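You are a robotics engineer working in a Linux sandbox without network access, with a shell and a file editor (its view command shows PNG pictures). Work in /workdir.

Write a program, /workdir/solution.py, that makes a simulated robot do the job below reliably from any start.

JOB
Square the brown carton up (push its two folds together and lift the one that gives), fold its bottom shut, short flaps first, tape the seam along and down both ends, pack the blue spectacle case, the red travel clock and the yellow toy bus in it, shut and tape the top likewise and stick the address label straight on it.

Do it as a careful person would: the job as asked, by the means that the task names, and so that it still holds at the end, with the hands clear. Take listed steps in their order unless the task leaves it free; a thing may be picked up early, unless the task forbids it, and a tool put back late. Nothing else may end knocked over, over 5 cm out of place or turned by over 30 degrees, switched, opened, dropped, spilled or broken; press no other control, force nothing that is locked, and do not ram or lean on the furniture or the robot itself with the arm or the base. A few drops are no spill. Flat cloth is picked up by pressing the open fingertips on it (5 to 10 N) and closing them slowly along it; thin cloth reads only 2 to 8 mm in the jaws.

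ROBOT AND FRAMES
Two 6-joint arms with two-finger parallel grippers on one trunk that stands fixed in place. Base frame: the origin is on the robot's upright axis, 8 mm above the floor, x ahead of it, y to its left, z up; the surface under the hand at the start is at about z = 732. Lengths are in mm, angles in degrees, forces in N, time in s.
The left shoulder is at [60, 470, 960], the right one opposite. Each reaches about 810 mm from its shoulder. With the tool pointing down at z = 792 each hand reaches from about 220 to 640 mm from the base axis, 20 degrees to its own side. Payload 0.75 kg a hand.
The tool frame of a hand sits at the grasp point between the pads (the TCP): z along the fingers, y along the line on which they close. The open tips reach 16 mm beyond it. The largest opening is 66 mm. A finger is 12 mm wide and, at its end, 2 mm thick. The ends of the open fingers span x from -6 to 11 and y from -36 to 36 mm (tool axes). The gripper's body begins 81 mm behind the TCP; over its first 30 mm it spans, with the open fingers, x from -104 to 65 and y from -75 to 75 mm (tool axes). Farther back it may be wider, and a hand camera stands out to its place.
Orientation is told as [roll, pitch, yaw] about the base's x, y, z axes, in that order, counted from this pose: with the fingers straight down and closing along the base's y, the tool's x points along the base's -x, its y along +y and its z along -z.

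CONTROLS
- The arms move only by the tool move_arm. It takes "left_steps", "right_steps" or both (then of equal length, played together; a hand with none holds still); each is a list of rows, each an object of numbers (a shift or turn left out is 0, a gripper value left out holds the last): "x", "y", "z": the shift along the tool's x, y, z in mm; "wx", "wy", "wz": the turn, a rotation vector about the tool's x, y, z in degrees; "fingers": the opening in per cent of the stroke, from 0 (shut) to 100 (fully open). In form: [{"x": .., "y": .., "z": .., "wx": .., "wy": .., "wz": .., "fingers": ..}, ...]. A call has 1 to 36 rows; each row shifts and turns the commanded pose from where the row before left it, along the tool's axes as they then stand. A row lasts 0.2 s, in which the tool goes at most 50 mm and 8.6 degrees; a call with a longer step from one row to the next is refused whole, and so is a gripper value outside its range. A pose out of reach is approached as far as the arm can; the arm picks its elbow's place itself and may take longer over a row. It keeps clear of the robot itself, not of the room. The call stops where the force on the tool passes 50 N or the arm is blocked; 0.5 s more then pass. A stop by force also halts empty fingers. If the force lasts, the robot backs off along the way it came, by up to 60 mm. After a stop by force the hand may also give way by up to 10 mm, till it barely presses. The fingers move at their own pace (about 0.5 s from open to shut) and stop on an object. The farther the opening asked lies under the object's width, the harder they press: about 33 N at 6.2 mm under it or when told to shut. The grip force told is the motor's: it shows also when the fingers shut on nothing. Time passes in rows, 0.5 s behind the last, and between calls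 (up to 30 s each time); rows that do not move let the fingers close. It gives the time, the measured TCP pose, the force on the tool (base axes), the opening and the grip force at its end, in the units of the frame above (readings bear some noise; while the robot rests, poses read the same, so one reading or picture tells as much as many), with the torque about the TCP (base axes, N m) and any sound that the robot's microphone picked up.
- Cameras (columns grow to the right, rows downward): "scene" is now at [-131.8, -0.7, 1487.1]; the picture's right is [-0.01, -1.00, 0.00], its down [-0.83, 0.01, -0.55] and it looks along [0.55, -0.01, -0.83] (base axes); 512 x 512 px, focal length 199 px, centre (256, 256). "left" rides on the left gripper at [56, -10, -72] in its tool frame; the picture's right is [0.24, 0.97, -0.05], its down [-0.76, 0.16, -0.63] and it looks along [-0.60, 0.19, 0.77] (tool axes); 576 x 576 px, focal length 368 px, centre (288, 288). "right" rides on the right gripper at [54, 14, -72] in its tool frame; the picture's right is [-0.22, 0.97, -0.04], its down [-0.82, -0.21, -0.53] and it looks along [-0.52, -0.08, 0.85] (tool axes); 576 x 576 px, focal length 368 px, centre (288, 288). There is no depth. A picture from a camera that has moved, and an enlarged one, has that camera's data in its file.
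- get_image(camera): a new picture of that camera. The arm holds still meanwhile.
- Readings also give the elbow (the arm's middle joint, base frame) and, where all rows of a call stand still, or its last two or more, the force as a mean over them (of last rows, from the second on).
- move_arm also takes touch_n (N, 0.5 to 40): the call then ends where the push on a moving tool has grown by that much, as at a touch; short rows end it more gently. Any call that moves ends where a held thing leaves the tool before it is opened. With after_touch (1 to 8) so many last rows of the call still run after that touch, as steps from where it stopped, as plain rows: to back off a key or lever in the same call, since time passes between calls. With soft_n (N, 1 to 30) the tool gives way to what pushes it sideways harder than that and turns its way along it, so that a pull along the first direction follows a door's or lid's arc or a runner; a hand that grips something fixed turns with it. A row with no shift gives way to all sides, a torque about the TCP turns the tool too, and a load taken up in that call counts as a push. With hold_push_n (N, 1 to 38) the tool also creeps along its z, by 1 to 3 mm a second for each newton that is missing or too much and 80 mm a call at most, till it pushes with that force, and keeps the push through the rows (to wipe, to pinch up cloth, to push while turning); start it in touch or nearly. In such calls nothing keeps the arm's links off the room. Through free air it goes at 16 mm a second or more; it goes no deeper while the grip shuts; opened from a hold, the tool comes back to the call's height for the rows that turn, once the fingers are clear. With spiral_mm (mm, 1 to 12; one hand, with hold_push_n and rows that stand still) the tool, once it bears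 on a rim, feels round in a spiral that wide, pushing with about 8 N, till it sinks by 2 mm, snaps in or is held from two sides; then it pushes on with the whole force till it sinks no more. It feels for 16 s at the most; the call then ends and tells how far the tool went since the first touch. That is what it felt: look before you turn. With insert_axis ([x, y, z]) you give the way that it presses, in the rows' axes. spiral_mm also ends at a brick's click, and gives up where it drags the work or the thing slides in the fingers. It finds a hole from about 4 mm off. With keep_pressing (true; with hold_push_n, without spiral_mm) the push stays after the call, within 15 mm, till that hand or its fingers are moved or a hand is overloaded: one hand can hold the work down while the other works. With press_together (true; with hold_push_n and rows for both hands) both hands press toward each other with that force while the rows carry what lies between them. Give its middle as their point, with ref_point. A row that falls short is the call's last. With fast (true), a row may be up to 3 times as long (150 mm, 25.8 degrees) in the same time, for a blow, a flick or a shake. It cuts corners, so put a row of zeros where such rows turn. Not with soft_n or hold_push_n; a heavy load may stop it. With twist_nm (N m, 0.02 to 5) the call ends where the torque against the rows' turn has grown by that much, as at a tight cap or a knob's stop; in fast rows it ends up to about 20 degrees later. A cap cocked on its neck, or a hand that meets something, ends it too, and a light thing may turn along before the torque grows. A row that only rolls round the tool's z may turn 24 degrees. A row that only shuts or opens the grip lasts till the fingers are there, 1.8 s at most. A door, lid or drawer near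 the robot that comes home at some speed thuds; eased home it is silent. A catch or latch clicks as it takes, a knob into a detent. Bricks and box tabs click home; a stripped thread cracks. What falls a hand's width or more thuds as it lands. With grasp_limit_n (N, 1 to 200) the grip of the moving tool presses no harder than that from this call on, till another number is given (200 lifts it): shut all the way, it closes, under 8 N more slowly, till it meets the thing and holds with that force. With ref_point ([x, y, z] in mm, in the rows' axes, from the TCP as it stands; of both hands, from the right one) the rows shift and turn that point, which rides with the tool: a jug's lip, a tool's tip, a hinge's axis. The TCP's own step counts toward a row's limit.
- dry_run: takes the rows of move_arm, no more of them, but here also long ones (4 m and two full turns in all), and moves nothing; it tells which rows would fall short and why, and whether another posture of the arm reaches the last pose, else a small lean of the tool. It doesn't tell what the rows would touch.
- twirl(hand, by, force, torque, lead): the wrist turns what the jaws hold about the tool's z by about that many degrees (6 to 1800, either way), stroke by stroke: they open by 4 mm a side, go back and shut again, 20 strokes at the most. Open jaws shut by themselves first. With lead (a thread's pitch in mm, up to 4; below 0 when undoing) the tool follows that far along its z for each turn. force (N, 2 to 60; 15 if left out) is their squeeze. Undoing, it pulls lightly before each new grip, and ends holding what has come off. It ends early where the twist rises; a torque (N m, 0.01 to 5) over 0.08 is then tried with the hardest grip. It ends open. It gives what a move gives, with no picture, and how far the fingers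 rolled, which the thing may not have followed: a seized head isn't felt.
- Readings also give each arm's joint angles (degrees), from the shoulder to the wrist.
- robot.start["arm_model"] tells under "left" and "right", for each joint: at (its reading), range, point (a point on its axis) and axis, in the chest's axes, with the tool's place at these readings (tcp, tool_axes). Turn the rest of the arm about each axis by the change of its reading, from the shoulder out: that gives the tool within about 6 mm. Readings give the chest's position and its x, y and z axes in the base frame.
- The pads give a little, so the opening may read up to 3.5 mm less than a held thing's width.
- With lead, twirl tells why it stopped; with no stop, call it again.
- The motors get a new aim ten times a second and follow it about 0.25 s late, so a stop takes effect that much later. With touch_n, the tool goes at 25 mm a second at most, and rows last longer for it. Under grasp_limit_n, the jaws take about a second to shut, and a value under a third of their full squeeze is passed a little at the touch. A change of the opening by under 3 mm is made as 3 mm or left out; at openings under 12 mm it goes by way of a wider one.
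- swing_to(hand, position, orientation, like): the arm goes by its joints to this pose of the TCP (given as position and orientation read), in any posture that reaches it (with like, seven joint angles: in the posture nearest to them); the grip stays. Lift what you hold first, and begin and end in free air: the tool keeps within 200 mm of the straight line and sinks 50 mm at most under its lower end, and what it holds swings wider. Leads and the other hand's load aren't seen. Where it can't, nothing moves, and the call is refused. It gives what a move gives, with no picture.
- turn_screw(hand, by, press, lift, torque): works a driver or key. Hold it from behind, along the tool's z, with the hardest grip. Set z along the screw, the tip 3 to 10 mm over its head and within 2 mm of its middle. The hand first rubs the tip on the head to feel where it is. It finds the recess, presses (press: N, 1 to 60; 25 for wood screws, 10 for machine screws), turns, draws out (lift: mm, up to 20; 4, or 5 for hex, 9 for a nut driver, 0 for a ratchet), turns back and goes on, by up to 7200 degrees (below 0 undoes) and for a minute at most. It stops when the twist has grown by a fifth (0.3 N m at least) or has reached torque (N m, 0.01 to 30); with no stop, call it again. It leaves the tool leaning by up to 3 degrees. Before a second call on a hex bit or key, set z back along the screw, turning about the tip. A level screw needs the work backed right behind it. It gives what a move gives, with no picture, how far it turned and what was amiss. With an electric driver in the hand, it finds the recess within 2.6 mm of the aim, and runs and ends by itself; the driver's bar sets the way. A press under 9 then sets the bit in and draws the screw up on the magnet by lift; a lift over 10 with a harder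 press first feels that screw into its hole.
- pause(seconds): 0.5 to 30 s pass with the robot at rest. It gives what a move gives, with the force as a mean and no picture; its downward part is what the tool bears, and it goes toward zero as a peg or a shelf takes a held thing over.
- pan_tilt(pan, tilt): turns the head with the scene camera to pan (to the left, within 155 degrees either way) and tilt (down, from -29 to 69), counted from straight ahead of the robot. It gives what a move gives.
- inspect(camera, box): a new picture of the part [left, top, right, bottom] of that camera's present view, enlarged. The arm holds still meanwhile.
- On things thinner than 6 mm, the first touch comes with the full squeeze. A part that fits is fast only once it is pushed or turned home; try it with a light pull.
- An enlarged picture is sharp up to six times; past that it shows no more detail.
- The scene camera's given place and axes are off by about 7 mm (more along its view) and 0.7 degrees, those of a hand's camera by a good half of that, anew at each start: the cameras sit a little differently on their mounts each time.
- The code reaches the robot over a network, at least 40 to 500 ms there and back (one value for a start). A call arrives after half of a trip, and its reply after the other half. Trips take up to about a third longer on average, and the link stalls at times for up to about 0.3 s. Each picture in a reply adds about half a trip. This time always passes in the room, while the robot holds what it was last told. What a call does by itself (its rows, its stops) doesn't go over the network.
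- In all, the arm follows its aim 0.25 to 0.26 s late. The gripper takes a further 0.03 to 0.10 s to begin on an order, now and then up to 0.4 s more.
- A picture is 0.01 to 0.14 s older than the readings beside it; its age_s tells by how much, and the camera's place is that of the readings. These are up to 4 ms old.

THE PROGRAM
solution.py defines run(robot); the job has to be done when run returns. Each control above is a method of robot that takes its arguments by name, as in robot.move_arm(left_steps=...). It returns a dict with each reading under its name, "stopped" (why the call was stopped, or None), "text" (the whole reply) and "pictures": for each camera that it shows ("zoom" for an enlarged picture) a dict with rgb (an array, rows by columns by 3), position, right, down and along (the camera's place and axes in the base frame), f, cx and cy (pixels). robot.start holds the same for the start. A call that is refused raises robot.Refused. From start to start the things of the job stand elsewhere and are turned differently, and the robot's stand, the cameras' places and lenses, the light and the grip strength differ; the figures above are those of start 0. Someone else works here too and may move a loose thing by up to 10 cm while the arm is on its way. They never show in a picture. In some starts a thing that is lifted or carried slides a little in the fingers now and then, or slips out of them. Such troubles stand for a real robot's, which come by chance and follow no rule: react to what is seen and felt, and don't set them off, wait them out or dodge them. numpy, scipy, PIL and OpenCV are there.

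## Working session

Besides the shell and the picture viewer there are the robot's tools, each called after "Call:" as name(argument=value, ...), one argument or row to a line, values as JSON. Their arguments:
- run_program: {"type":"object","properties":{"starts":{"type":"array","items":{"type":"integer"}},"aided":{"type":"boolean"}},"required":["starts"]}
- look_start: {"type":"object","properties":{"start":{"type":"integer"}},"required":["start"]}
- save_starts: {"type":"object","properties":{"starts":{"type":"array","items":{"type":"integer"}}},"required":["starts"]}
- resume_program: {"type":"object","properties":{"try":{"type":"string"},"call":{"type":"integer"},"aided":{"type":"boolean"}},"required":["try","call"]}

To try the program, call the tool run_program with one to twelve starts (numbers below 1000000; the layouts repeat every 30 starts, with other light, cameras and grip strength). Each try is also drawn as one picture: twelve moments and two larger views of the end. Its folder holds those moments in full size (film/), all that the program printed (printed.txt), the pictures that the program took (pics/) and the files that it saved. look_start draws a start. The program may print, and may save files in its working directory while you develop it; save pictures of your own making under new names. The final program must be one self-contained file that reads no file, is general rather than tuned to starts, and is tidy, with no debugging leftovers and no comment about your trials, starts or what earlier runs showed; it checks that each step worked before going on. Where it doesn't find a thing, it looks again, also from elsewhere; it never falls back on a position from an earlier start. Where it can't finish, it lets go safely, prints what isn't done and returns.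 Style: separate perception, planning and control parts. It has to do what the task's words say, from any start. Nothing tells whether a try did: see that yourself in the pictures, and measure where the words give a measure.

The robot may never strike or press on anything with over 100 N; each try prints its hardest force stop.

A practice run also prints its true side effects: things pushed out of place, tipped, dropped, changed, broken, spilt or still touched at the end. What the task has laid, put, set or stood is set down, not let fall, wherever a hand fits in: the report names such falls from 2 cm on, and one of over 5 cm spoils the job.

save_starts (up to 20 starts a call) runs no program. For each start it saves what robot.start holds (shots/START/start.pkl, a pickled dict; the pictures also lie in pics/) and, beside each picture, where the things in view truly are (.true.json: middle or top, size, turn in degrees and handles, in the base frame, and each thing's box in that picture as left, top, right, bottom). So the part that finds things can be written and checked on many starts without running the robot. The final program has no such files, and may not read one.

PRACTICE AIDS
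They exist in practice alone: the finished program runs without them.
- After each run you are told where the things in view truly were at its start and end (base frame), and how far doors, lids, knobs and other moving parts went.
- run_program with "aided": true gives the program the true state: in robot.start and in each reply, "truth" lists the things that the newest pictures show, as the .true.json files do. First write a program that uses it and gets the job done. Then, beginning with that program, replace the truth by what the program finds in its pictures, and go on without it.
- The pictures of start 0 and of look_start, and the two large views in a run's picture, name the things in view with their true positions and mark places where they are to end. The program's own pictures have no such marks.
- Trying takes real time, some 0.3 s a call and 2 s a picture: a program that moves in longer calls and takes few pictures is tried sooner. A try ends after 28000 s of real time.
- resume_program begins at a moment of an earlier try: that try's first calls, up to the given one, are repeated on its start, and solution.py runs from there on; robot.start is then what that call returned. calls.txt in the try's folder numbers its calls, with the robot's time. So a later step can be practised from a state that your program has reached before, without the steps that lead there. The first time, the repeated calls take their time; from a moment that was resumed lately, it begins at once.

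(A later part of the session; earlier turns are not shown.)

```bash
cd /workdir && for s in 27 9; do bash dev/s.sh 103_start$s tape_bottom | grep -B9 -A7 'missed or lost the carton' | cut -c1-150; done
```

```text
  carton q=0.42 len=1295 [342,-154,859] yaw -39.2 corner 87.8 [90,90,90,90]
site [319,-17,-44]
#225 t=629 view [345,-154,858] -39 90
  carton q=0.49 len=958 [342,-154,859] yaw -39.2 corner 87.8 [90,90,90,90]
#226 squeeze L [263,-48,847] sf[1,0,-2] F[0,0,1] w0 R [463,-209,847] sf[1,-3,-2] F[0,-1,0] w0
#227 squeeze L [276,-59,845] sf[2,0,0] F[0,4,2] w0 R [451,-200,848] sf[0,-1,-3] F[4,0,-2] w0
#228 squeeze L [275,-62,845] sf[3,2,0] F[-8,7,1] w0 R [451,-199,848] sf[0,-2,-3] F[9,-5,-2] w0
#229 squeeze L [276,-61,914] sf[2,2,-3] F[-7,6,-2] w0 R [450,-201,913] sf[1,0,-2] F[6,-6,-2] w0
#230 squeeze L [317,-16,919] sf[-10,-1,-9] F[1,-3,0] w0 R [450,-154,913] sf[17,-19,-3] F[-2,-2,0] w0
PRINT Once more,since the hands have missed or lost the carton.
#231 back_off R [465,-166,911] sf[2,-7,-1] F[-2,0,0] w0
#232 withdraw R [465,-167,952] sf[2,-6,-1] F[0,0,-2] w0
#233 back_off L [312,-16,917] sf[-5,-1,-6] F[1,-2,-1] w0
#234 withdraw L [310,-15,945] sf[-4,-2,-1] F[1,0,-1] w0
#237 t=659 view  [407,-65,882] -52 180
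  carton q=0.35 len=2722 [406,-68,740] yaw -51.2 corner 92 [0,0,0,0]
site [395,-90,-44]
fits [np.float64(1.21)]
found address label ([547,-132,784],16,np.float64(1.21))
site [335,-230,-44]
#484 t=1188 view [405,-53,800] -49 90
  carton q=0.31 len=1216 [294,-147,801] yaw -48.9 corner 90.5 [90,90,90,90]
#485 squeeze L [262,-2,828] sf[0,0,0] F[0,2,2] w0 R [434,-195,829] sf[0,-1,-1] F[0,0,1] w0
#486 squeeze L [274,-14,828] sf[1,-1,0] F[-2,1,1] w0 R [424,-183,833] sf[-2,1,-4] F[3,0,-1] w0
#487 squeeze L [275,-16,828] sf[-1,1,0] F[-8,10,1] w0 R [424,-185,832] sf[-2,2,-4] F[8,-7,-2] w0
#488 squeeze L [287,-17,916] sf[-12,2,-8] F[1,0,-3] w0 R [403,-166,910] sf[19,-17,-2] F[-1,0,-1] w0
PRINT Once more,since the hands have missed or lost the carton.
#491 t=1208 view  [401,-54,800] -52 90
  carton q=0.33 len=1287 [287,-144,801] yaw -51.2 corner 91 [90,90,90,90]
#492 t=1208 view look<look_for  [401,-54,800] -52 90
fits [np.float64(1.25)]
found address label ([547,-132,784],16,np.float64(1.25))
site [335,-230,-44]
#495 t=1245 view [401,-54,800] -52 90
```

```bash
cd /workdir
cat > tmp/x9.py <<'EOF'
def _carry(self, site):
    F=12.0
    def snap(tag):
        self.rig.raw_view(between[0].frame.p,200); log('   ',tag,truth_line(self.rig.robot.fresh).split('[')[-1])
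    carton = self.scene.carton
    first, *between, last = plan_carrying(carton, site, self.scene.boxes()).needed
    self.travel_both({side: first.raised(50).goal(side, off=18) for side in SIDES})
    for force, off, step in ((0, 18, 14), (0, 0, 6), (F, 0, 5)):
        self.squeeze([first], force, step, off)
    self.squeeze(between[:1], F, step=5); snap('lifted')
    self.rig.robot.pause(seconds=3); snap('paused')
    h=between[0]
    def tw(a): return h._replace(axes={s:rot_x(a*SIDES[s])@h.axes[s] for s in SIDES})
    for k in range(5):
        self.squeeze([tw(8),tw(-8)],F); snap('dither')
    self.squeeze(between[1:], F, step=10); snap('carried')
    self.rig.robot.pause(seconds=10); snap('paused')
    raise Trouble('end')
Folding.carry=_carry
EOF
python3 build.py turn_over 103_start29 tape_bottom 103_start1 tape_bottom 103_start20 tape_bottom tmp/x9.py
```

```text
/workdir/runs/103_start29 ['#252']
/workdir/runs/103_start1 ['#254']
/workdir/runs/103_start20 ['#202']
```

Call:
resume_program(
  try="103_start29",
  call=252,
  aided=true,
)

```text
start 29: the program ran to its end; ended at 730 s after 25 calls; force stops 0; side effects: wj carton right is still touched; wj carton left is still touched; picture: runs/104_start29/film.png
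truly, at the start (base frame, mm): brown carton middle [493.0, -97.0, 750.0], turned -91.0 degrees; blue spectacle case middle [300.0, 330.0, 767.0], turned -109.0 degrees; brown carton inside top [448.0, -97.0, 821.0], turned -91.0 degrees; red travel clock middle [663.0, 160.0, 760.0], turned -93.0 degrees; yellow toy bus middle [334.0, 182.0, 767.0], turned -160.0 degrees; address label middle [498.0, 134.0, 823.0], turned -90.0 degrees; brown carton front bottom flap middle [407.0, -96.0, 750.0], turned to 0.0 degrees (shut 90.0, open 0.0); brown carton left bottom flap middle [411.0, -61.0, 756.0], turned to 0.0 degrees (shut 90.0, open 0.0); brown carton back bottom flap middle [405.0, -236.0, 758.0], turned to 0.0 degrees (shut 90.0, open 0.0); label feeder middle [523.0, 134.0, 785.0], turned -90.0 degrees; brown carton left wall middle [493.0, -62.0, 756.0], turned to 2.0 degrees (shut 90.0, open 0.0); brown carton back wall middle [491.0, -237.0, 758.0], turned to 178.0 degrees (shut 90.0, open 0.0); brown carton left top flap middle [576.0, -63.0, 756.0], turned to 0.0 degrees (shut 90.0, open 0.0); brown carton front top flap middle [579.0, -98.0, 750.0], turned to 0.0 degrees (shut 90.0, open 0.0); brown carton back top flap middle [578.0, -238.0, 758.0], turned to 0.0 degrees (shut 90.0, open 0.0); red tape gun middle [515.0, -452.0, 777.0], turned 31.0 degrees
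truly, at the end (base frame, mm): brown carton middle [358.0, -117.0, 874.0], turned -41.0 degrees; blue spectacle case middle [262.0, 406.0, 767.0], turned -109.0 degrees; brown carton inside top [405.0, -61.0, 916.0], turned -41.0 degrees; red travel clock middle [352.0, 326.0, 760.0], turned -68.0 degrees; yellow toy bus middle [334.0, 182.0, 767.0], turned -160.0 degrees; address label middle [498.0, 134.0, 823.0], turned -90.0 degrees; brown carton left bottom flap middle [353.0, -18.0, 914.0], turned to 96.0 degrees (shut 90.0, open 0.0); brown carton right bottom flap middle [463.0, -109.0, 916.0], turned to 93.4 degrees (shut 90.0, open 0.0); brown carton left wall middle [326.0, 5.0, 871.0], turned to 87.3 degrees (shut 90.0, open 0.0); brown carton right wall middle [488.0, -134.0, 871.0], turned to 87.3 degrees (shut 90.0, open 0.0); brown carton front bottom flap middle [382.0, -89.0, 923.0], turned to 90.3 degrees (shut 90.0, open 0.0); brown carton back bottom flap middle [434.0, -38.0, 920.0], turned to 90.3 degrees (shut 90.0, open 0.0); brown carton left top flap middle [324.0, 3.0, 789.0], turned to 0.0 degrees (shut 90.0, open 0.0); brown carton back wall middle [456.0, -12.0, 869.0], turned to 92.7 degrees (shut 90.0, open 0.0); brown carton front top flap middle [356.0, -119.0, 788.0], turned to 1.2 degrees (shut 90.0, open 0.0); red tape gun middle [524.0, -451.0, 777.0], turned 30.0 degrees
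truly, parts that move: brown carton front bottom flap turns from 90 (shut) to 0 (open) degrees: 0 at the start, 0 to 90.7 on the way, 90.3 at the end; brown carton left bottom flap turns from 90 (shut) to 0 (open) degrees: 0 at the start, 0 to 168.3 on the way, 96 at the end; brown carton back bottom flap turns from 90 (shut) to 0 (open) degrees: 0 at the start, -15 to 90.7 on the way, 90.3 at the end; brown carton left wall turns from 90 (shut) to 0 (open) degrees: 2 at the start, 2 to 135 on the way, 87.3 at the end; brown carton back wall turns from 90 (shut) to 0 (open) degrees: 178 at the start, 45 to 178 on the way, 92.7 at the end; brown carton left top flap turns from 90 (shut) to 0 (open) degrees: 0 at the start, 0 to 0 on the way, 0 at the end; brown carton front top flap turns from 90 (shut) to 0 (open) degrees: 0 at the start, -14.9 to 3.8 on the way, 1.2 at the end; brown carton back top flap turns from 90 (shut) to 0 (open) degrees: 0 at the start, 0 to 18.8 on the way, 6.8 at the end
FAILED turn_over #277 Trouble('end')
```

```bash
cd /workdir && grep -v '^  File\|^Trace' runs/104_start29/log.txt | cut -c1-140 | head -34; python3 dev/mont.py 5 300 runs/104_start29/p*raw.png
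```

```text
resumed at 252
#254 t=665 view look_at_carton<_look2  [333.0, -152.0, 869.0] -38.0 90
  carton q=0.34 len=1291 [334, -151, 867] yaw -37.9 corner 86.1 [90, 90, 90, 90]
site [319, -17, -44]
#257 squeeze L [253,-50,852] sf[2,1,1] F[0,-1,1] w0 R [460,-208,854] sf[0,-1,-1] F[0,0,1] w0
#258 squeeze L [270,-59,851] sf[-1,-1,2] F[-1,3,1] w0 R [448,-197,854] sf[-2,0,-1] F[3,0,-1] w0
#259 squeeze L [270,-63,852] sf[-1,3,1] F[-12,12,0] w0 R [448,-197,857] sf[-3,0,-4] F[13,-7,-1] w0
#260 squeeze L [271,-63,920] sf[-1,3,-2] F[-9,7,-2] w0 R [446,-199,921] sf[-1,2,-2] F[10,-8,-2] w0
    lifted 333.0, -159.0, 884.0] -35.0 96
    paused 333.0, -159.0, 884.0] -35.0 96
#264 squeeze L [266,-65,921] sf[3,4,-2] F[-8,3,-1] w0 R [445,-196,921] sf[2,-1,-3] F[11,-4,-1] w0
    dither 331.0, -158.0, 882.0] -33.0 96
#266 squeeze L [267,-65,921] sf[2,4,-3] F[-9,2,1] w0 R [444,-195,922] sf[2,-2,-4] F[10,-5,-2] w0
    dither 332.0, -158.0, 882.0] -33.0 95
#268 squeeze L [268,-65,920] sf[2,5,-2] F[-8,3,0] w0 R [443,-195,921] sf[3,-2,-3] F[12,-6,-2] w0
    dither 332.0, -157.0, 879.0] -33.0 94
#270 squeeze L [268,-64,920] sf[1,4,-2] F[-7,2,0] w0 R [442,-194,922] sf[4,-3,-4] F[10,-6,0] w0
    dither 332.0, -156.0, 877.0] -34.0 93
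#272 squeeze L [269,-65,920] sf[0,4,-2] F[-7,2,-1] w0 R [442,-192,921] sf[4,-4,-3] F[10,-4,-1] w0
    dither 333.0, -155.0, 876.0] -33.0 93
#274 squeeze L [306,-20,920] sf[-1,4,-2] F[-6,2,-1] w0 R [461,-168,920] sf[4,-3,-2] F[3,-6,-1] w0
    carried 358.0, -117.0, 874.0] -41.0 92
    paused 358.0, -117.0, 874.0] -41.0 92
    try: (getattr(job,name) if hasattr(job,name) else lambda: globals()[name](job))()
         ~~~~~~~~~~~~~~~~~~~~~~~~~~~~~~~~~~~~~~~~~~~~~~~~~~~~~~~~~~~~~~~~~~~~~~~~~~^^
    return step(worker, *arguments)
    self.bring_to_site([shape for base in sites(self.scene.table)
    ~~~~~~~~~~~~~~~~~~^^^^^^^^^^^^^^^^^^^^^^^^^^^^^^^^^^^^^^^^^^^
                        for shape in carton._replace(base=base).tumbled() if shape.lying], site_slacks)
                        ^^^^^^^^^^^^^^^^^^^^^^^^^^^^^^^^^^^^^^^^^^^^^^^^^^^^^^^^^^^^^^^^^^^^^^^^^^^^^^^
    bring(site)
    ~~~~~^^^^^^
    raise Trouble('end')
<run_path>.Trouble: end
```

View /workdir/tmp/m.png

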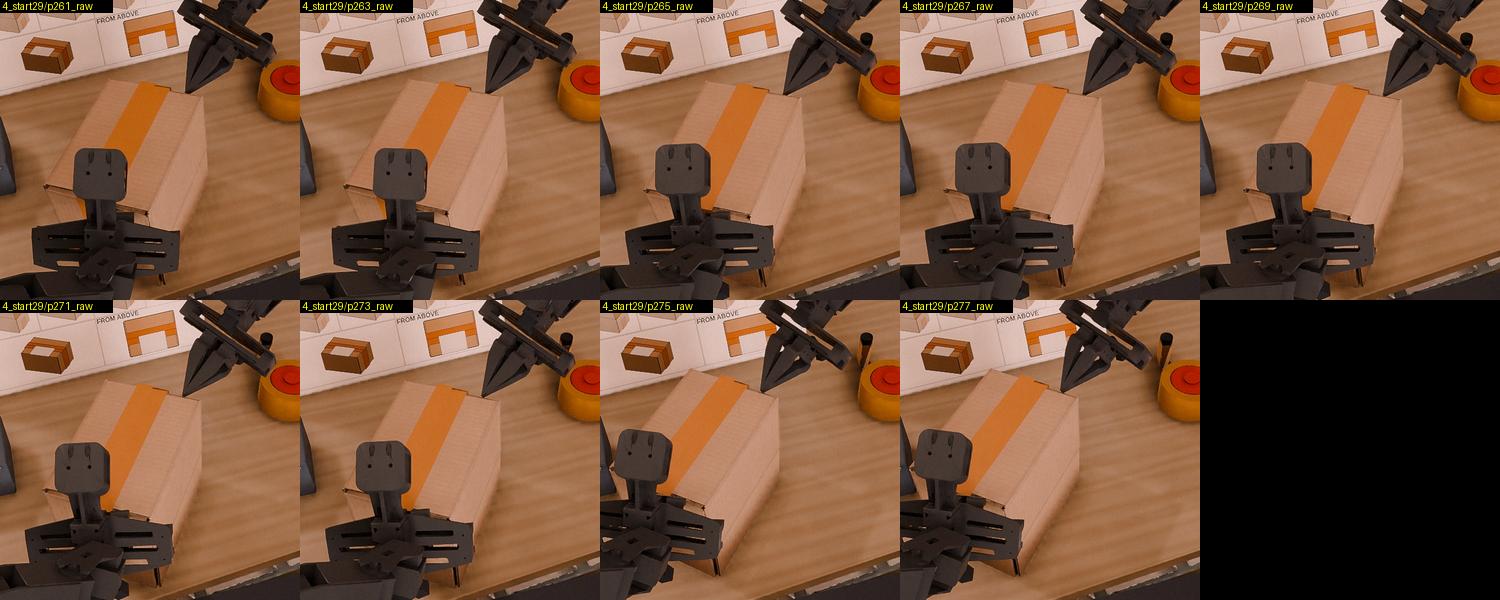

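```bash
cd /workdir && cat > tmp/x9.py <<'EOF'
def _carry(self, site):
    F=12.0
    def snap(tag):
        self.rig.raw_view(between[0].frame.p,200); T=self.rig.robot.fresh; log('   ',tag,truth_line(T).split('[')[-1],[(short(n),T[n]['centre'][2]) for n in T if 'wall' in n or 'inside' in n])
    carton = self.scene.carton
    first, *between, last = plan_carrying(carton, site, self.scene.boxes()).needed
    log({s:f1(first.axes[s].T) for s in SIDES})
    self.travel_both({side: first.raised(50).goal(side, off=18) for side in SIDES})
    for force, off, step in ((0, 18, 14), (0, 0, 6), (F, 0, 5)):
        self.squeeze([first], force, step, off)
    snap('held')
    for h in (5,10,20,30,40,55,68):
        self.squeeze([first.raised(h)], F, step=5); snap('lifted')
    self.rig.hand_view('left'); self.rig.hand_view('right')
    h=between[0]
    def tw(a): return h._replace(axes={s:rot_x(a*SIDES[s])@h.axes[s] for s in SIDES})
    for k in range(3):
        self.squeeze([tw(8),tw(-8)],F); snap('dither')
    raise Trouble('end')
Folding.carry=_carry
EOF
python3 build.py turn_over 103_start29 tape_bottom 103_start1 tape_bottom 103_start20 tape_bottom tmp/x9.py >/dev/null; grep -c 'F\[[-0-9]*,[-0-9]*,[12][0-9]\] w0 R' runs/103_start29/log.txt
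```

```text
21
```

Call:
resume_program(
  try="103_start29",
  call=252,
  aided=true,
)

```text
start 29: the program ran to its end; ended at 691 s after 8 calls; force stops 0; side effects: wj carton right is still touched; wj carton left is still touched; picture: runs/105_start29/film.png
truly, at the start (base frame, mm): brown carton middle [493.0, -97.0, 750.0], turned -91.0 degrees; blue spectacle case middle [300.0, 330.0, 767.0], turned -109.0 degrees; brown carton inside top [448.0, -97.0, 821.0], turned -91.0 degrees; red travel clock middle [663.0, 160.0, 760.0], turned -93.0 degrees; yellow toy bus middle [334.0, 182.0, 767.0], turned -160.0 degrees; address label middle [498.0, 134.0, 823.0], turned -90.0 degrees; brown carton front bottom flap middle [407.0, -96.0, 750.0], turned to 0.0 degrees (shut 90.0, open 0.0); brown carton left bottom flap middle [411.0, -61.0, 756.0], turned to 0.0 degrees (shut 90.0, open 0.0); brown carton back bottom flap middle [405.0, -236.0, 758.0], turned to 0.0 degrees (shut 90.0, open 0.0); label feeder middle [523.0, 134.0, 785.0], turned -90.0 degrees; brown carton left wall middle [493.0, -62.0, 756.0], turned to 2.0 degrees (shut 90.0, open 0.0); brown carton back wall middle [491.0, -237.0, 758.0], turned to 178.0 degrees (shut 90.0, open 0.0); brown carton left top flap middle [576.0, -63.0, 756.0], turned to 0.0 degrees (shut 90.0, open 0.0); brown carton front top flap middle [579.0, -98.0, 750.0], turned to 0.0 degrees (shut 90.0, open 0.0); brown carton back top flap middle [578.0, -238.0, 758.0], turned to 0.0 degrees (shut 90.0, open 0.0); red tape gun middle [515.0, -452.0, 777.0], turned 31.0 degrees
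truly, at the end (base frame, mm): brown carton middle [338.0, -154.0, 870.0], turned -34.0 degrees; blue spectacle case middle [262.0, 406.0, 767.0], turned -109.0 degrees; brown carton inside top [378.0, -95.0, 914.0], turned -34.0 degrees; red travel clock middle [352.0, 326.0, 760.0], turned -68.0 degrees; yellow toy bus middle [334.0, 182.0, 767.0], turned -160.0 degrees; address label middle [498.0, 134.0, 823.0], turned -90.0 degrees; brown carton left wall middle [293.0, -36.0, 869.0], turned to 87.3 degrees (shut 90.0, open 0.0); brown carton right wall middle [469.0, -157.0, 870.0], turned to 87.3 degrees (shut 90.0, open 0.0); brown carton left bottom flap middle [321.0, -57.0, 912.0], turned to 96.0 degrees (shut 90.0, open 0.0); brown carton right bottom flap middle [441.0, -136.0, 914.0], turned to 93.5 degrees (shut 90.0, open 0.0); brown carton left top flap middle [293.0, -36.0, 787.0], turned to 0.0 degrees (shut 90.0, open 0.0); brown carton right top flap middle [469.0, -157.0, 787.0], turned to -0.0 degrees (shut 90.0, open 0.0); brown carton front bottom flap middle [358.0, -124.0, 920.0], turned to 90.4 degrees (shut 90.0, open 0.0); brown carton front top flap middle [338.0, -154.0, 783.0], turned to 1.2 degrees (shut 90.0, open 0.0); brown carton back bottom flap middle [404.0, -68.0, 920.0], turned to 90.4 degrees (shut 90.0, open 0.0); brown carton back wall middle [424.0, -39.0, 869.0], turned to 92.7 degrees (shut 90.0, open 0.0)
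truly, parts that move: brown carton front bottom flap turns from 90 (shut) to 0 (open) degrees: 0 at the start, 0 to 90.4 on the way, 90.4 at the end; brown carton left bottom flap turns from 90 (shut) to 0 (open) degrees: 0 at the start, 0 to 96 on the way, 96 at the end; brown carton back bottom flap turns from 90 (shut) to 0 (open) degrees: 0 at the start, 0 to 90.4 on the way, 90.4 at the end; brown carton left wall turns from 90 (shut) to 0 (open) degrees: 2 at the start, 2 to 87.3 on the way, 87.3 at the end; brown carton back wall turns from 90 (shut) to 0 (open) degrees: 178 at the start, 92.7 to 178 on the way, 92.7 at the end; brown carton left top flap turns from 90 (shut) to 0 (open) degrees: 0 at the start, 0 to 0 on the way, 0 at the end; brown carton front top flap turns from 90 (shut) to 0 (open) degrees: 0 at the start, 0 to 1.2 on the way, 1.2 at the end; brown carton back top flap turns from 90 (shut) to 0 (open) degrees: 0 at the start, 0 to 6.8 on the way, 6.8 at the end
FAILED turn_over #260 KeyError('centre')
```

```bash
cd /workdir && sed '/^Trace/,$d' runs/105_start29/log.txt | cut -c1-200 | tail -n +5; python3 dev/mont.py 2 500 runs/105_start29/p*hand.png
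```

```text
{'left': [[-0.5, -0.2, -0.8], [-0.3, 0.9, 0.0], [0.8, 0.3, -0.6]], 'right': [[0.5, -0.2, -0.8], [-0.3, -0.9, 0.0], [-0.8, 0.3, -0.6]]}
#257 squeeze L [254,-51,852] sf[2,2,1] F[0,-1,0] w0 R [460,-208,853] sf[0,0,-1] F[1,0,0] w0
#258 squeeze L [270,-60,851] sf[-1,0,2] F[-1,3,1] w0 R [448,-198,854] sf[-2,0,-2] F[3,0,-1] w0
#259 squeeze L [270,-64,851] sf[0,3,1] F[-11,12,1] w0 R [449,-198,856] sf[-3,0,-4] F[13,-7,-1] w0Traceback (most recent call last):
  File "/workdir/dev/mont.py", line 16, in <module>
    mont(sys.argv[3:], '/workdir/tmp/m.png', int(sys.argv[1]), int(sys.argv[2]))
    ~~~~^^^^^^^^^^^^^^^^^^^^^^^^^^^^^^^^^^^^^^^^^^^^^^^^^^^^^^^^^^^^^^^^^^^^^^^^
  File "/workdir/dev/mont.py", line 6, in mont
    im=Image.open(f).convert('RGB'); w,h=im.size; s=size/max(w,h)
       ~~~~~~~~~~^^^
    fp = builtins.open(filename, "rb")
FileNotFoundError: [Errno 2] No such file or directory: 'runs/105_start29/p*hand.png'
```

View /workdir/tmp/m.png

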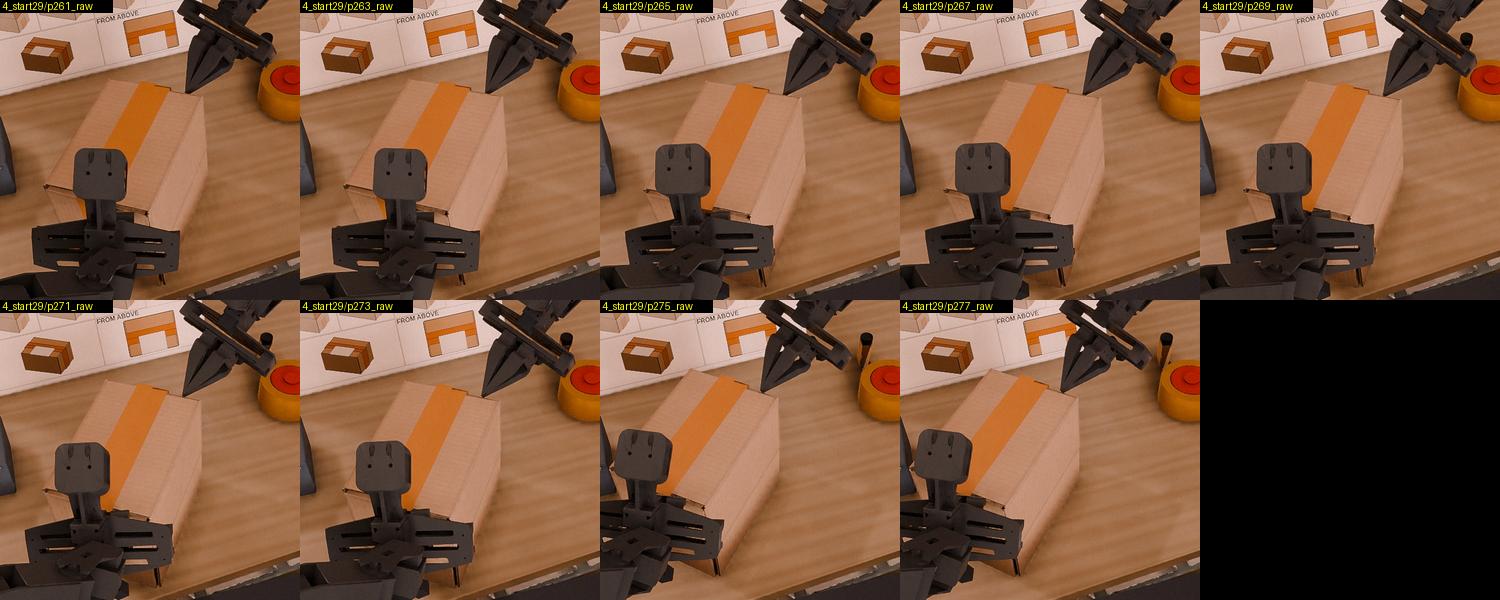

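```bash
cd /workdir; ls runs | tail -3; sed -i "s/ if 'wall' in n or 'inside' in n\]/ if 'wall' in n]/" tmp/x9.py && python3 build.py turn_over 103_start29 tape_bottom 103_start1 tape_bottom 103_start20 tape_bottom tmp/x9.py
```

```text
103_start9
104_start29
105_start29
/workdir/runs/103_start29 ['#252']
/workdir/runs/103_start1 ['#254']
/workdir/runs/103_start20 ['#202']
```

Call:
resume_program(
  try="103_start29",
  call=252,
  aided=true,
)

```text
start 29: the program ran to its end; ended at 719 s after 30 calls; force stops 0; side effects: wj carton right is still touched; wj carton left is still touched; picture: runs/106_start29/film.png
truly, at the start (base frame, mm): brown carton middle [493.0, -97.0, 750.0], turned -91.0 degrees; blue spectacle case middle [300.0, 330.0, 767.0], turned -109.0 degrees; brown carton inside top [448.0, -97.0, 821.0], turned -91.0 degrees; red travel clock middle [663.0, 160.0, 760.0], turned -93.0 degrees; yellow toy bus middle [334.0, 182.0, 767.0], turned -160.0 degrees; address label middle [498.0, 134.0, 823.0], turned -90.0 degrees; brown carton front bottom flap middle [407.0, -96.0, 750.0], turned to 0.0 degrees (shut 90.0, open 0.0); brown carton left bottom flap middle [411.0, -61.0, 756.0], turned to 0.0 degrees (shut 90.0, open 0.0); brown carton back bottom flap middle [405.0, -236.0, 758.0], turned to 0.0 degrees (shut 90.0, open 0.0); label feeder middle [523.0, 134.0, 785.0], turned -90.0 degrees; brown carton left wall middle [493.0, -62.0, 756.0], turned to 2.0 degrees (shut 90.0, open 0.0); brown carton back wall middle [491.0, -237.0, 758.0], turned to 178.0 degrees (shut 90.0, open 0.0); brown carton left top flap middle [576.0, -63.0, 756.0], turned to 0.0 degrees (shut 90.0, open 0.0); brown carton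 front top flap middle [579.0, -98.0, 750.0], turned to 0.0 degrees (shut 90.0, open 0.0); brown carton back top flap middle [578.0, -238.0, 758.0], turned to 0.0 degrees (shut 90.0, open 0.0); red tape gun middle [515.0, -452.0, 777.0], turned 31.0 degrees
truly, at the end (base frame, mm): brown carton middle [332.0, -156.0, 879.0], turned -33.0 degrees; blue spectacle case middle [262.0, 406.0, 767.0], turned -109.0 degrees; brown carton inside top [373.0, -94.0, 918.0], turned -33.0 degrees; yellow toy bus middle [334.0, 182.0, 767.0], turned -160.0 degrees; address label middle [498.0, 134.0, 823.0], turned -90.0 degrees; brown carton left bottom flap middle [315.0, -58.0, 917.0], turned to 96.0 degrees (shut 90.0, open 0.0); brown carton left wall middle [285.0, -39.0, 873.0], turned to 87.3 degrees (shut 90.0, open 0.0); brown carton right bottom flap middle [436.0, -133.0, 918.0], turned to 93.4 degrees (shut 90.0, open 0.0); brown carton right wall middle [464.0, -156.0, 874.0], turned to 87.3 degrees (shut 90.0, open 0.0); brown carton front bottom flap middle [354.0, -123.0, 926.0], turned to 90.3 degrees (shut 90.0, open 0.0); brown carton back bottom flap middle [399.0, -67.0, 921.0], turned to 90.4 degrees (shut 90.0, open 0.0); brown carton left top flap middle [282.0, -44.0, 791.0], turned to 0.0 degrees (shut 90.0, open 0.0); brown carton back wall middle [416.0, -40.0, 868.0], turned to 92.7 degrees (shut 90.0, open 0.0); brown carton front top flap middle [329.0, -161.0, 793.0], turned to 1.2 degrees (shut 90.0, open 0.0); red tape gun middle [524.0, -451.0, 777.0], turned 30.0 degrees; label feeder middle [523.0, 134.0, 785.0], turned -90.0 degrees
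truly, parts that move: brown carton front bottom flap turns from 90 (shut) to 0 (open) degrees: 0 at the start, 0 to 90.4 on the way, 90.3 at the end; brown carton left bottom flap turns from 90 (shut) to 0 (open) degrees: 0 at the start, 0 to 96 on the way, 96 at the end; brown carton back bottom flap turns from 90 (shut) to 0 (open) degrees: 0 at the start, 0 to 90.4 on the way, 90.4 at the end; brown carton left wall turns from 90 (shut) to 0 (open) degrees: 2 at the start, 2 to 87.3 on the way, 87.3 at the end; brown carton back wall turns from 90 (shut) to 0 (open) degrees: 178 at the start, 92.7 to 178 on the way, 92.7 at the end; brown carton left top flap turns from 90 (shut) to 0 (open) degrees: 0 at the start, 0 to 0 on the way, 0 at the end; brown carton front top flap turns from 90 (shut) to 0 (open) degrees: 0 at the start, 0 to 1.2 on the way, 1.2 at the end; brown carton back top flap turns from 90 (shut) to 0 (open) degrees: 0 at the start, 0 to 6.8 on the way, 6.8 at the end
FAILED turn_over #282 Trouble('end')
```

```bash
cd /workdir && sed '/^Trace/,$d' runs/106_start29/log.txt | cut -c1-200 | tail -n +8; python3 dev/mont.py 2 500 runs/106_start29/p*hand.png
```

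```text
#259 squeeze L [270,-63,852] sf[0,3,1] F[-10,11,1] w0 R [448,-198,857] sf[-2,1,-4] F[14,-8,-1] w0
    held 337.0, -154.0, 870.0] -34.0 90 [('lw', 869.0), ('rw', 870.0), ('bw', 870.0)]
#261 squeeze L [269,-65,860] sf[0,5,-2] F[-11,8,-2] w0 R [448,-199,860] sf[-2,1,-3] F[12,-8,-2] w0
    lifted 338.0, -155.0, 869.0] -34.0 90 [('lw', 869.0), ('rw', 869.0), ('bw', 869.0)]
#263 squeeze L [269,-65,866] sf[0,4,-3] F[-11,7,-1] w0 R [448,-199,864] sf[-2,2,-2] F[10,-8,-2] w0
    lifted 338.0, -154.0, 869.0] -34.0 90 [('lw', 869.0), ('rw', 869.0), ('bw', 869.0)]
#265 squeeze L [270,-64,876] sf[0,4,-3] F[-10,8,-3] w0 R [448,-199,877] sf[-2,2,-4] F[10,-6,-2] w0
    lifted 338.0, -154.0, 869.0] -34.0 90 [('lw', 869.0), ('rw', 869.0), ('bw', 869.0)]
#267 squeeze L [270,-64,885] sf[0,4,-2] F[-10,8,-1] w0 R [448,-199,885] sf[-2,2,-2] F[11,-8,-2] w0
    lifted 338.0, -155.0, 869.0] -34.0 90 [('lw', 869.0), ('rw', 869.0), ('bw', 869.0)]
#269 squeeze L [270,-64,895] sf[-1,4,-2] F[-10,7,-2] w0 R [448,-199,895] sf[-2,2,-2] F[10,-9,-2] w0
    lifted 338.0, -154.0, 869.0] -34.0 90 [('lw', 869.0), ('rw', 869.0), ('bw', 869.0)]
#271 squeeze L [271,-64,911] sf[-1,4,-3] F[-10,7,-2] w0 R [448,-199,910] sf[-2,2,-2] F[11,-8,-2] w0
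    lifted 338.0, -155.0, 870.0] -34.0 90 [('lw', 870.0), ('rw', 870.0), ('bw', 869.0)]
#273 squeeze L [271,-64,923] sf[-1,4,-2] F[-9,7,-2] w0 R [447,-199,922] sf[-1,2,-1] F[10,-6,-1] w0
    lifted 334.0, -159.0, 886.0] -34.0 97 [('lw', 878.0), ('rw', 876.0), ('bw', 868.0)]
#275 hand view
#276 hand view
#277 squeeze L [266,-65,921] sf[4,5,-3] F[-8,4,-1] w0 R [445,-196,921] sf[2,-1,-3] F[12,-5,-2] w0
    dither 332.0, -158.0, 882.0] -33.0 96 [('lw', 875.0), ('rw', 875.0), ('bw', 868.0)]
#279 squeeze L [267,-65,921] sf[2,4,-3] F[-8,2,0] w0 R [444,-195,921] sf[2,-2,-3] F[10,-5,-1] w0
    dither 333.0, -157.0, 881.0] -33.0 95 [('lw', 874.0), ('rw', 875.0), ('bw', 868.0)]
#281 squeeze L [267,-65,921] sf[2,4,-3] F[-8,2,-1] w0 R [443,-194,921] sf[3,-3,-3] F[11,-5,0] w0
    dither 332.0, -156.0, 879.0] -33.0 94 [('lw', 874.0), ('rw', 874.0), ('bw', 868.0)]
```

```bash
cd /workdir/dev && cat > sq.py <<'EOF'
from cp import *
import re
OPT=list(itertools.product((-20, 20, -40), (55, 48, 63, 71), (0, 180, 45, -45, 135, -135)))
for d in sorted(glob.glob('/workdir/runs/103_start*')):
    run=d.split('/')[-1]; L=open(d+'/log.txt').read().split('\n'); k=0
    for i,l in enumerate(L):
        if l.startswith('site') and any('squeeze' in x for x in L[i+1:i+5]):
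            k+=1
            if k>4: break
            v=next(x for x in L[i+1:] if ' view ' in x); n=int(v.split()[0][1:]); j=load_job(run,n-1); c=j.scene.carton
            s=eval(l[5:l.index(']')+1]); opts=[x for b in sites(j.scene.table) for x in [c._replace(base=b,lying=False)]+c._replace(base=b).tumbled()]
            site=min(opts,key=lambda x:norm(x.base.p[:2]-s[:2])+abs(wrap(x.base.yaw-s[2])))
            p=plan_carrying(c,site,j.scene.boxes())
            ax=[min(OPT,key=lambda o:np.abs(tool_axes(90-90*SIDES[h]+o[0],*o[1:])-p.option[0].axes[h]).sum()) for h in SIDES] if p.option else None
            blk=list(itertools.takewhile(lambda x:' view ' not in x,L[L.index(v)+1:])); after=L[L.index(v)+1+len(blk)]
            sq=[x for x in blk if ' squeeze ' in x]; lost=any('lost' in x for x in blk)
            zs=[int(z)-round(j.scene.table) for z in re.findall(r'[LR] \[\S+?,\S+?,(\d+)\]',sq[-1 if lost else -3])]
            print(run,n,'lying' if c.lying else 'stand','->','lying' if site.lying else 'stand',s,ax,'LOST' if lost else '',zs,'tilt',v.split()[-1],after.split()[-1])
EOF
OMP_NUM_THREADS=1 python3 sq.py
```

```text
103_start1 260 stand -> lying [311, -51, -49] [(20, 55, 45), (-20, 55, 0)] LOST [181, 177] tilt 90 180
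103_start1 276 lying -> stand [350, -110, -44] [(-40, 63, 0), (-20, 55, 0)]  [104, 101] tilt 180 180
103_start1 291 lying -> stand [350, -110, -44] [(-40, 63, 0), (-20, 55, 0)]  [92, 74] tilt 180 135
103_start19 206 stand -> lying [471, -163, 136] [(20, 55, 0), (-20, 55, 0)]  [103, 100] tilt 90 0
103_start19 226 lying -> stand [395, -90, -44] [(20, 55, 0), (-20, 55, 0)]  [75, 72] tilt 0 90
103_start20 206 stand -> lying [486, -163, 136] [(20, 55, 0), (-40, 63, 0)]  [101, 105] tilt 90 0
103_start20 225 lying -> stand [425, -90, -44] [(20, 55, 0), (-20, 55, 0)]  [71, 73] tilt 0 0
103_start20 244 lying -> stand [425, -90, -44] [(20, 55, 0), (-20, 55, 0)]  [72, 74] tilt 0 0
103_start20 263 lying -> stand [425, -90, -44] [(20, 55, 0), (-20, 55, 0)]  [72, 73] tilt 0 0
103_start23 440 stand -> lying [319, -17, -44] [(20, 55, 0), (-20, 55, 0)]  [102, 102] tilt 90 180
103_start23 459 lying -> stand [395, -90, -44] [(-40, 63, 0), (-20, 55, 0)]  [80, 75] tilt 180 90
103_start24 249 stand -> lying [486, -163, 136] [(20, 55, 0), (-40, 63, 0)]  [99, 104] tilt 90 0
103_start24 269 lying -> stand [410, -90, -49] [(-20, 55, 180), (-20, 55, 0)]  [94, 94] tilt 0 90
103_start27 225 stand -> lying [319, -17, -44] [(20, 55, 45), (-20, 55, 0)] LOST [181, 175] tilt 90 180
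103_start27 241 lying -> stand [395, -90, -44] [(20, 63, 0), (-20, 55, 0)]  [85, 86] tilt 180 90
103_start28 220 stand -> lying [471, -163, 136] [(20, 55, 0), (-40, 63, 0)]  [101, 102] tilt 90 0
103_start28 240 lying -> stand [395, -90, -44] [(20, 48, -45), (-20, 55, 0)]  [76, 73] tilt 0 90
103_start29 257 stand -> lying [319, -17, -44] [(20, 55, 0), (-20, 55, 0)]  [165, 163] tilt 90 90
103_start29 272 stand -> lying [319, -17, -44] [(20, 55, 0), (-20, 55, 0)]  [164, 163] tilt 90 90
103_start29 287 stand -> lying [319, -17, -44] [(20, 55, 0), (-20, 55, 0)]  [164, 163] tilt 90 90
103_start29 302 stand -> lying [319, -17, -44] [(20, 55, 0), (-20, 55, 0)]  [164, 163] tilt 90 90
103_start9 256 stand -> lying [296, -31, -49] [(20, 55, 0), (-20, 55, 0)]  [101, 100] tilt 90 180
103_start9 275 lying -> stand [350, -110, -49] [(-40, 63, 0), (-20, 55, 0)]  [80, 70] tilt 180 90
103_start9 484 stand -> stand [335, -230, -44] [(-40, 63, 180), (-20, 55, 0)] LOST [169, 163] tilt 90 90
103_start9 495 stand -> stand [335, -230, -44] [(-40, 63, 0), (-20, 55, 0)]  [81, 92] tilt 90 90
```

View /workdir/tmp/m.png

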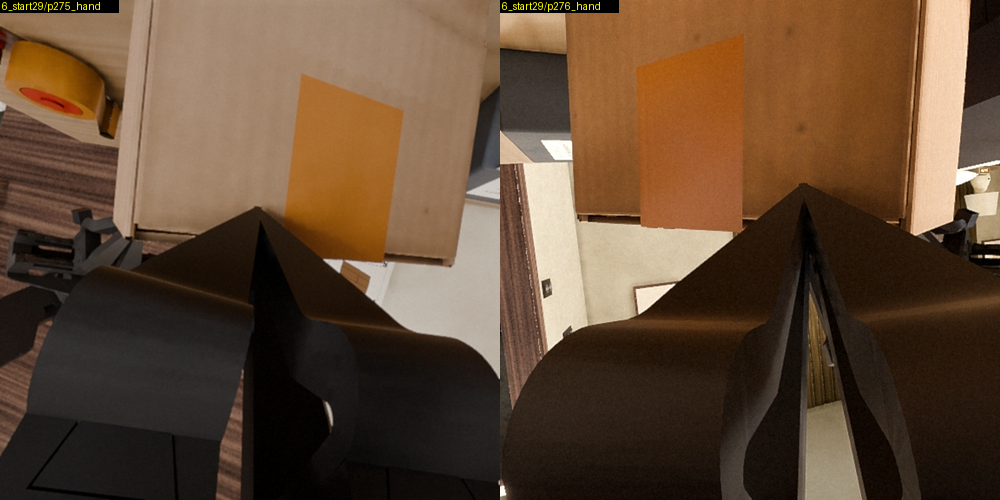

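```bash
cd /workdir && cat > tmp/x9.py <<'EOF'
def _carry(self, site):
    F=9.0
    def snap(tag):
        self.rig.raw_view(frame.p,200); T=self.rig.robot.fresh; log('   ',tag,truth_line(T).split('[')[-1],[(short(n),T[n]['centre'][2]) for n in T if 'wall' in n])
    for opt in OPTS:
        carton=self.scene.carton
        frame=upright(*carton.middle,carton.base.yaw)@upright(0,0,-25,0)
        first=Squeeze(frame,{s:tool_axes(90-90*SIDES[s]+SIDES[s]*opt[0],*opt[1:]) for s in SIDES})
        self.travel_both({side: first.raised(20).goal(side, off=18) for side in SIDES})
        for force, off, step in ((0, 18, 14), (0, 0, 6), (F, 0, 5)):
            self.squeeze([first], force, step, off)
        self.squeeze([first.raised(14)], F, step=5); snap(opt)
        self.squeeze([first.raised(0)], F, step=5)
        self.squeeze([first], step=6); self.squeeze([first, first.raised(20)], off=18)
        self.find_carton(carton,shear=0)
    raise Trouble('end')
OPTS=[(20,55,0),(0,55,0),(20,55,0),(0,70,0),(20,70,0),(20,55,180),(-20,55,0),(20,55,0)]
Folding.carry=_carry
EOF
python3 build.py turn_over 103_start29 tape_bottom 103_start1 tape_bottom 103_start20 tape_bottom tmp/x9.py >/dev/null
```

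```text
(no output)
```

Call:
resume_program(
  try="103_start29",
  call=252,
  aided=true,
)

```text
start 29: the program ran to its end; ended at 759 s after 47 calls; force stops 0; side effects: none; picture: runs/107_start29/film.png
truly, at the start (base frame, mm): brown carton middle [493.0, -97.0, 750.0], turned -91.0 degrees; blue spectacle case middle [300.0, 330.0, 767.0], turned -109.0 degrees; brown carton inside top [448.0, -97.0, 821.0], turned -91.0 degrees; red travel clock middle [663.0, 160.0, 760.0], turned -93.0 degrees; yellow toy bus middle [334.0, 182.0, 767.0], turned -160.0 degrees; address label middle [498.0, 134.0, 823.0], turned -90.0 degrees; brown carton front bottom flap middle [407.0, -96.0, 750.0], turned to 0.0 degrees (shut 90.0, open 0.0); brown carton left bottom flap middle [411.0, -61.0, 756.0], turned to 0.0 degrees (shut 90.0, open 0.0); brown carton back bottom flap middle [405.0, -236.0, 758.0], turned to 0.0 degrees (shut 90.0, open 0.0); label feeder middle [523.0, 134.0, 785.0], turned -90.0 degrees; brown carton left wall middle [493.0, -62.0, 756.0], turned to 2.0 degrees (shut 90.0, open 0.0); brown carton back wall middle [491.0, -237.0, 758.0], turned to 178.0 degrees (shut 90.0, open 0.0); brown carton left top flap middle [576.0, -63.0, 756.0], turned to 0.0 degrees (shut 90.0, open 0.0); brown carton front top flap middle [579.0, -98.0, 750.0], turned to 0.0 degrees (shut 90.0, open 0.0); brown carton back top flap middle [578.0, -238.0, 758.0], turned to 0.0 degrees (shut 90.0, open 0.0); red tape gun middle [515.0, -452.0, 777.0], turned 31.0 degrees
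truly, at the end (base frame, mm): brown carton middle [345.0, -155.0, 869.0], turned -29.0 degrees; blue spectacle case middle [262.0, 406.0, 767.0], turned -109.0 degrees; brown carton inside top [380.0, -92.0, 914.0], turned -29.0 degrees; red travel clock middle [352.0, 326.0, 760.0], turned -68.0 degrees; yellow toy bus middle [334.0, 182.0, 767.0], turned -160.0 degrees; address label middle [498.0, 134.0, 823.0], turned -90.0 degrees; brown carton right wall middle [476.0, -145.0, 869.0], turned to 87.3 degrees (shut 90.0, open 0.0); brown carton left wall middle [289.0, -42.0, 869.0], turned to 87.3 degrees (shut 90.0, open 0.0); brown carton right bottom flap middle [446.0, -126.0, 914.0], turned to 93.4 degrees (shut 90.0, open 0.0); brown carton left bottom flap middle [319.0, -60.0, 912.0], turned to 96.0 degrees (shut 90.0, open 0.0); brown carton left top flap middle [289.0, -42.0, 787.0], turned to 0.0 degrees (shut 90.0, open 0.0); brown carton right top flap middle [476.0, -145.0, 787.0], turned to -0.0 degrees (shut 90.0, open 0.0); brown carton front bottom flap middle [362.0, -124.0, 920.0], turned to 90.4 degrees (shut 90.0, open 0.0); brown carton back bottom flap middle [403.0, -63.0, 920.0], turned to 90.4 degrees (shut 90.0, open 0.0); brown carton back wall middle [420.0, -32.0, 869.0], turned to 92.7 degrees (shut 90.0, open 0.0); brown carton front top flap middle [345.0, -154.0, 783.0], turned to 1.2 degrees (shut 90.0, open 0.0)
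truly, parts that move: brown carton front bottom flap turns from 90 (shut) to 0 (open) degrees: 0 at the start, 0 to 90.4 on the way, 90.4 at the end; brown carton left bottom flap turns from 90 (shut) to 0 (open) degrees: 0 at the start, 0 to 96 on the way, 96 at the end; brown carton back bottom flap turns from 90 (shut) to 0 (open) degrees: 0 at the start, 0 to 90.4 on the way, 90.4 at the end; brown carton left wall turns from 90 (shut) to 0 (open) degrees: 2 at the start, 2 to 87.3 on the way, 87.3 at the end; brown carton back wall turns from 90 (shut) to 0 (open) degrees: 178 at the start, 92.7 to 178 on the way, 92.7 at the end; brown carton left top flap turns from 90 (shut) to 0 (open) degrees: 0 at the start, 0 to 0 on the way, 0 at the end; brown carton front top flap turns from 90 (shut) to 0 (open) degrees: 0 at the start, 0 to 1.2 on the way, 1.2 at the end; brown carton back top flap turns from 90 (shut) to 0 (open) degrees: 0 at the start, 0 to 6.8 on the way, 6.7 at the end
FAILED turn_over #299 Trouble('the right hand does not get to its place')
```

```bash
cd /workdir && sed '/^Trace/,$d' runs/107_start29/log.txt | cut -c1-200 | grep -B1 '^    \|!!' | grep -v '^--'
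```

```text
#262 squeeze L [295,-32,855] sf[-1,3,-4] F[-8,6,-1] w0 R [472,-168,854] sf[-2,2,-2] F[9,-7,-1] w0
    (20, 55, 0) 337.0, -155.0, 869.0] -34.0 90 [('lw', 869.0), ('rw', 869.0), ('bw', 869.0)]
  carton q=0.32 len=865 [339, -155, 867] yaw -34.6 corner 86.2 [90, 90, 90, 90]
#270 !! move_arm  ['right hand out of reach, approached as far as the arm can: row 1 (row 1: joint 2 at its end (1 is at the shoulder); short by 10.0 mm and 1.0 degrees)']
#273 squeeze L [291,-41,865] sf[1,5,-14] F[-8,6,-2] w0 R [475,-165,879] sf[-1,3,-27] F[12,-4,-1] w0
    (0, 55, 0) 344.0, -154.0, 872.0] -31.0 90 [('lw', 869.0), ('rw', 874.0), ('bw', 871.0)]
#287 squeeze L [291,-39,855] sf[0,3,-4] F[-8,6,-3] w0 R [481,-157,853] sf[-1,2,-1] F[8,-5,-2] w0
    (20, 55, 0) 347.0, -156.0, 869.0] -29.0 90 [('lw', 869.0), ('rw', 869.0), ('bw', 869.0)]
  carton q=0.35 len=811 [347, -155, 867] yaw -29.1 corner 86.2 [90, 90, 90, 90]
#294 !! move_arm  ['right hand out of reach, approached as far as the arm can: row 4 (row 4: joint 2 at its end (1 is at the shoulder); short by 10.0 mm and 6.0 degrees)']
```

```bash
cd /workdir; ls runs | tail -2; cat > tmp/x9.py <<'EOF'
def _carry(self, site):
    F=9.0
    def snap(tag):
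        self.rig.raw_view(frame.p,200); T=self.rig.robot.fresh; log('   ',tag,truth_line(T).split('[')[-1],[(short(n),T[n]['centre'][2]) for n in T if 'wall' in n])
    for opt in OPTS:
        carton=self.scene.carton
        frame=upright(*carton.middle,carton.base.yaw+carton.corner-90)@upright(0,-30,-15,0)
        first=Squeeze(frame,{s:tool_axes(90-90*SIDES[s]+o[0],*o[1:]) for s,o in zip(SIDES,opt)})
        if min(Room(s,self.scene.fixtures(),0).slack([first.goal(s),first.raised(20).goal(s,off=18)]) for s in SIDES)<=0:
            log('    skip',opt); continue
        self.travel_both({side: first.raised(20).goal(side, off=18) for side in SIDES})
        for force, off, step in ((0, 18, 14), (0, 0, 6), (F, 0, 5)):
            self.squeeze([first], force, step, off)
        self.squeeze([first.raised(14)], F, step=5); snap(opt)
        self.squeeze([first.raised(0)], F, step=5)
        self.squeeze([first], step=6); self.squeeze([first, first.raised(20)], off=18)
        self.find_carton(carton,shear=0)
    raise Trouble('end')
OPTS=[((20,55,0),(-20,55,0)),((0,55,0),(-20,55,0)),((-20,55,0),(-40,63,0)),((0,70,0),(-20,71,0)),((20,55,180),(-20,55,180)),((0,55,90),(-20,55,45)),((0,80,0),(-20,55,-45)),((20,55,0),(-20,55,0))]
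Folding.carry=_carry
EOF
python3 build.py turn_over 103_start29 tape_bottom 103_start1 tape_bottom 103_start20 tape_bottom tmp/x9.py >/dev/null
```

```text
106_start29
107_start29
```

Call:
resume_program(
  try="103_start29",
  call=252,
  aided=true,
)

```text
start 29: the program ran to its end; ended at 840 s after 83 calls; force stops 0; side effects: none; picture: runs/108_start29/film.png
truly, at the start (base frame, mm): brown carton middle [493.0, -97.0, 750.0], turned -91.0 degrees; blue spectacle case middle [300.0, 330.0, 767.0], turned -109.0 degrees; brown carton inside top [448.0, -97.0, 821.0], turned -91.0 degrees; red travel clock middle [663.0, 160.0, 760.0], turned -93.0 degrees; yellow toy bus middle [334.0, 182.0, 767.0], turned -160.0 degrees; address label middle [498.0, 134.0, 823.0], turned -90.0 degrees; brown carton front bottom flap middle [407.0, -96.0, 750.0], turned to 0.0 degrees (shut 90.0, open 0.0); brown carton left bottom flap middle [411.0, -61.0, 756.0], turned to 0.0 degrees (shut 90.0, open 0.0); brown carton back bottom flap middle [405.0, -236.0, 758.0], turned to 0.0 degrees (shut 90.0, open 0.0); label feeder middle [523.0, 134.0, 785.0], turned -90.0 degrees; brown carton left wall middle [493.0, -62.0, 756.0], turned to 2.0 degrees (shut 90.0, open 0.0); brown carton back wall middle [491.0, -237.0, 758.0], turned to 178.0 degrees (shut 90.0, open 0.0); brown carton left top flap middle [576.0, -63.0, 756.0], turned to 0.0 degrees (shut 90.0, open 0.0); brown carton front top flap middle [579.0, -98.0, 750.0], turned to 0.0 degrees (shut 90.0, open 0.0); brown carton back top flap middle [578.0, -238.0, 758.0], turned to 0.0 degrees (shut 90.0, open 0.0); red tape gun middle [515.0, -452.0, 777.0], turned 31.0 degrees
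truly, at the end (base frame, mm): brown carton middle [328.0, -155.0, 869.0], turned -45.0 degrees; blue spectacle case middle [262.0, 406.0, 767.0], turned -109.0 degrees; brown carton inside top [379.0, -105.0, 914.0], turned -45.0 degrees; red travel clock middle [352.0, 326.0, 760.0], turned -68.0 degrees; yellow toy bus middle [334.0, 182.0, 767.0], turned -160.0 degrees; address label middle [498.0, 134.0, 823.0], turned -90.0 degrees; brown carton left wall middle [307.0, -31.0, 869.0], turned to 87.3 degrees (shut 90.0, open 0.0); brown carton right wall middle [456.0, -183.0, 869.0], turned to 87.3 degrees (shut 90.0, open 0.0); brown carton left bottom flap middle [330.0, -57.0, 912.0], turned to 95.8 degrees (shut 90.0, open 0.0); brown carton right bottom flap middle [432.0, -157.0, 914.0], turned to 93.3 degrees (shut 90.0, open 0.0); brown carton left top flap middle [306.0, -31.0, 787.0], turned to 0.0 degrees (shut 90.0, open 0.0); brown carton right top flap middle [456.0, -183.0, 787.0], turned to -0.0 degrees (shut 90.0, open 0.0); brown carton front bottom flap middle [353.0, -130.0, 920.0], turned to 90.3 degrees (shut 90.0, open 0.0); brown carton back bottom flap middle [409.0, -84.0, 920.0], turned to 90.3 degrees (shut 90.0, open 0.0); brown carton front top flap middle [328.0, -155.0, 783.0], turned to 0.6 degrees (shut 90.0, open 0.0); brown carton back wall middle [435.0, -59.0, 869.0], turned to 92.7 degrees (shut 90.0, open 0.0)
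truly, parts that move: brown carton front bottom flap turns from 90 (shut) to 0 (open) degrees: 0 at the start, 0 to 90.4 on the way, 90.3 at the end; brown carton left bottom flap turns from 90 (shut) to 0 (open) degrees: 0 at the start, 0 to 96 on the way, 95.8 at the end; brown carton back bottom flap turns from 90 (shut) to 0 (open) degrees: 0 at the start, 0 to 90.4 on the way, 90.3 at the end; brown carton left wall turns from 90 (shut) to 0 (open) degrees: 2 at the start, 2 to 87.3 on the way, 87.3 at the end; brown carton back wall turns from 90 (shut) to 0 (open) degrees: 178 at the start, 92.7 to 178 on the way, 92.7 at the end; brown carton left top flap turns from 90 (shut) to 0 (open) degrees: 0 at the start, 0 to 0 on the way, 0 at the end; brown carton front top flap turns from 90 (shut) to 0 (open) degrees: 0 at the start, 0 to 1.2 on the way, 0.6 at the end; brown carton back top flap turns from 90 (shut) to 0 (open) degrees: 0 at the start, 0 to 6.8 on the way, 6.6 at the end
FAILED turn_over #335 Trouble('end')
```

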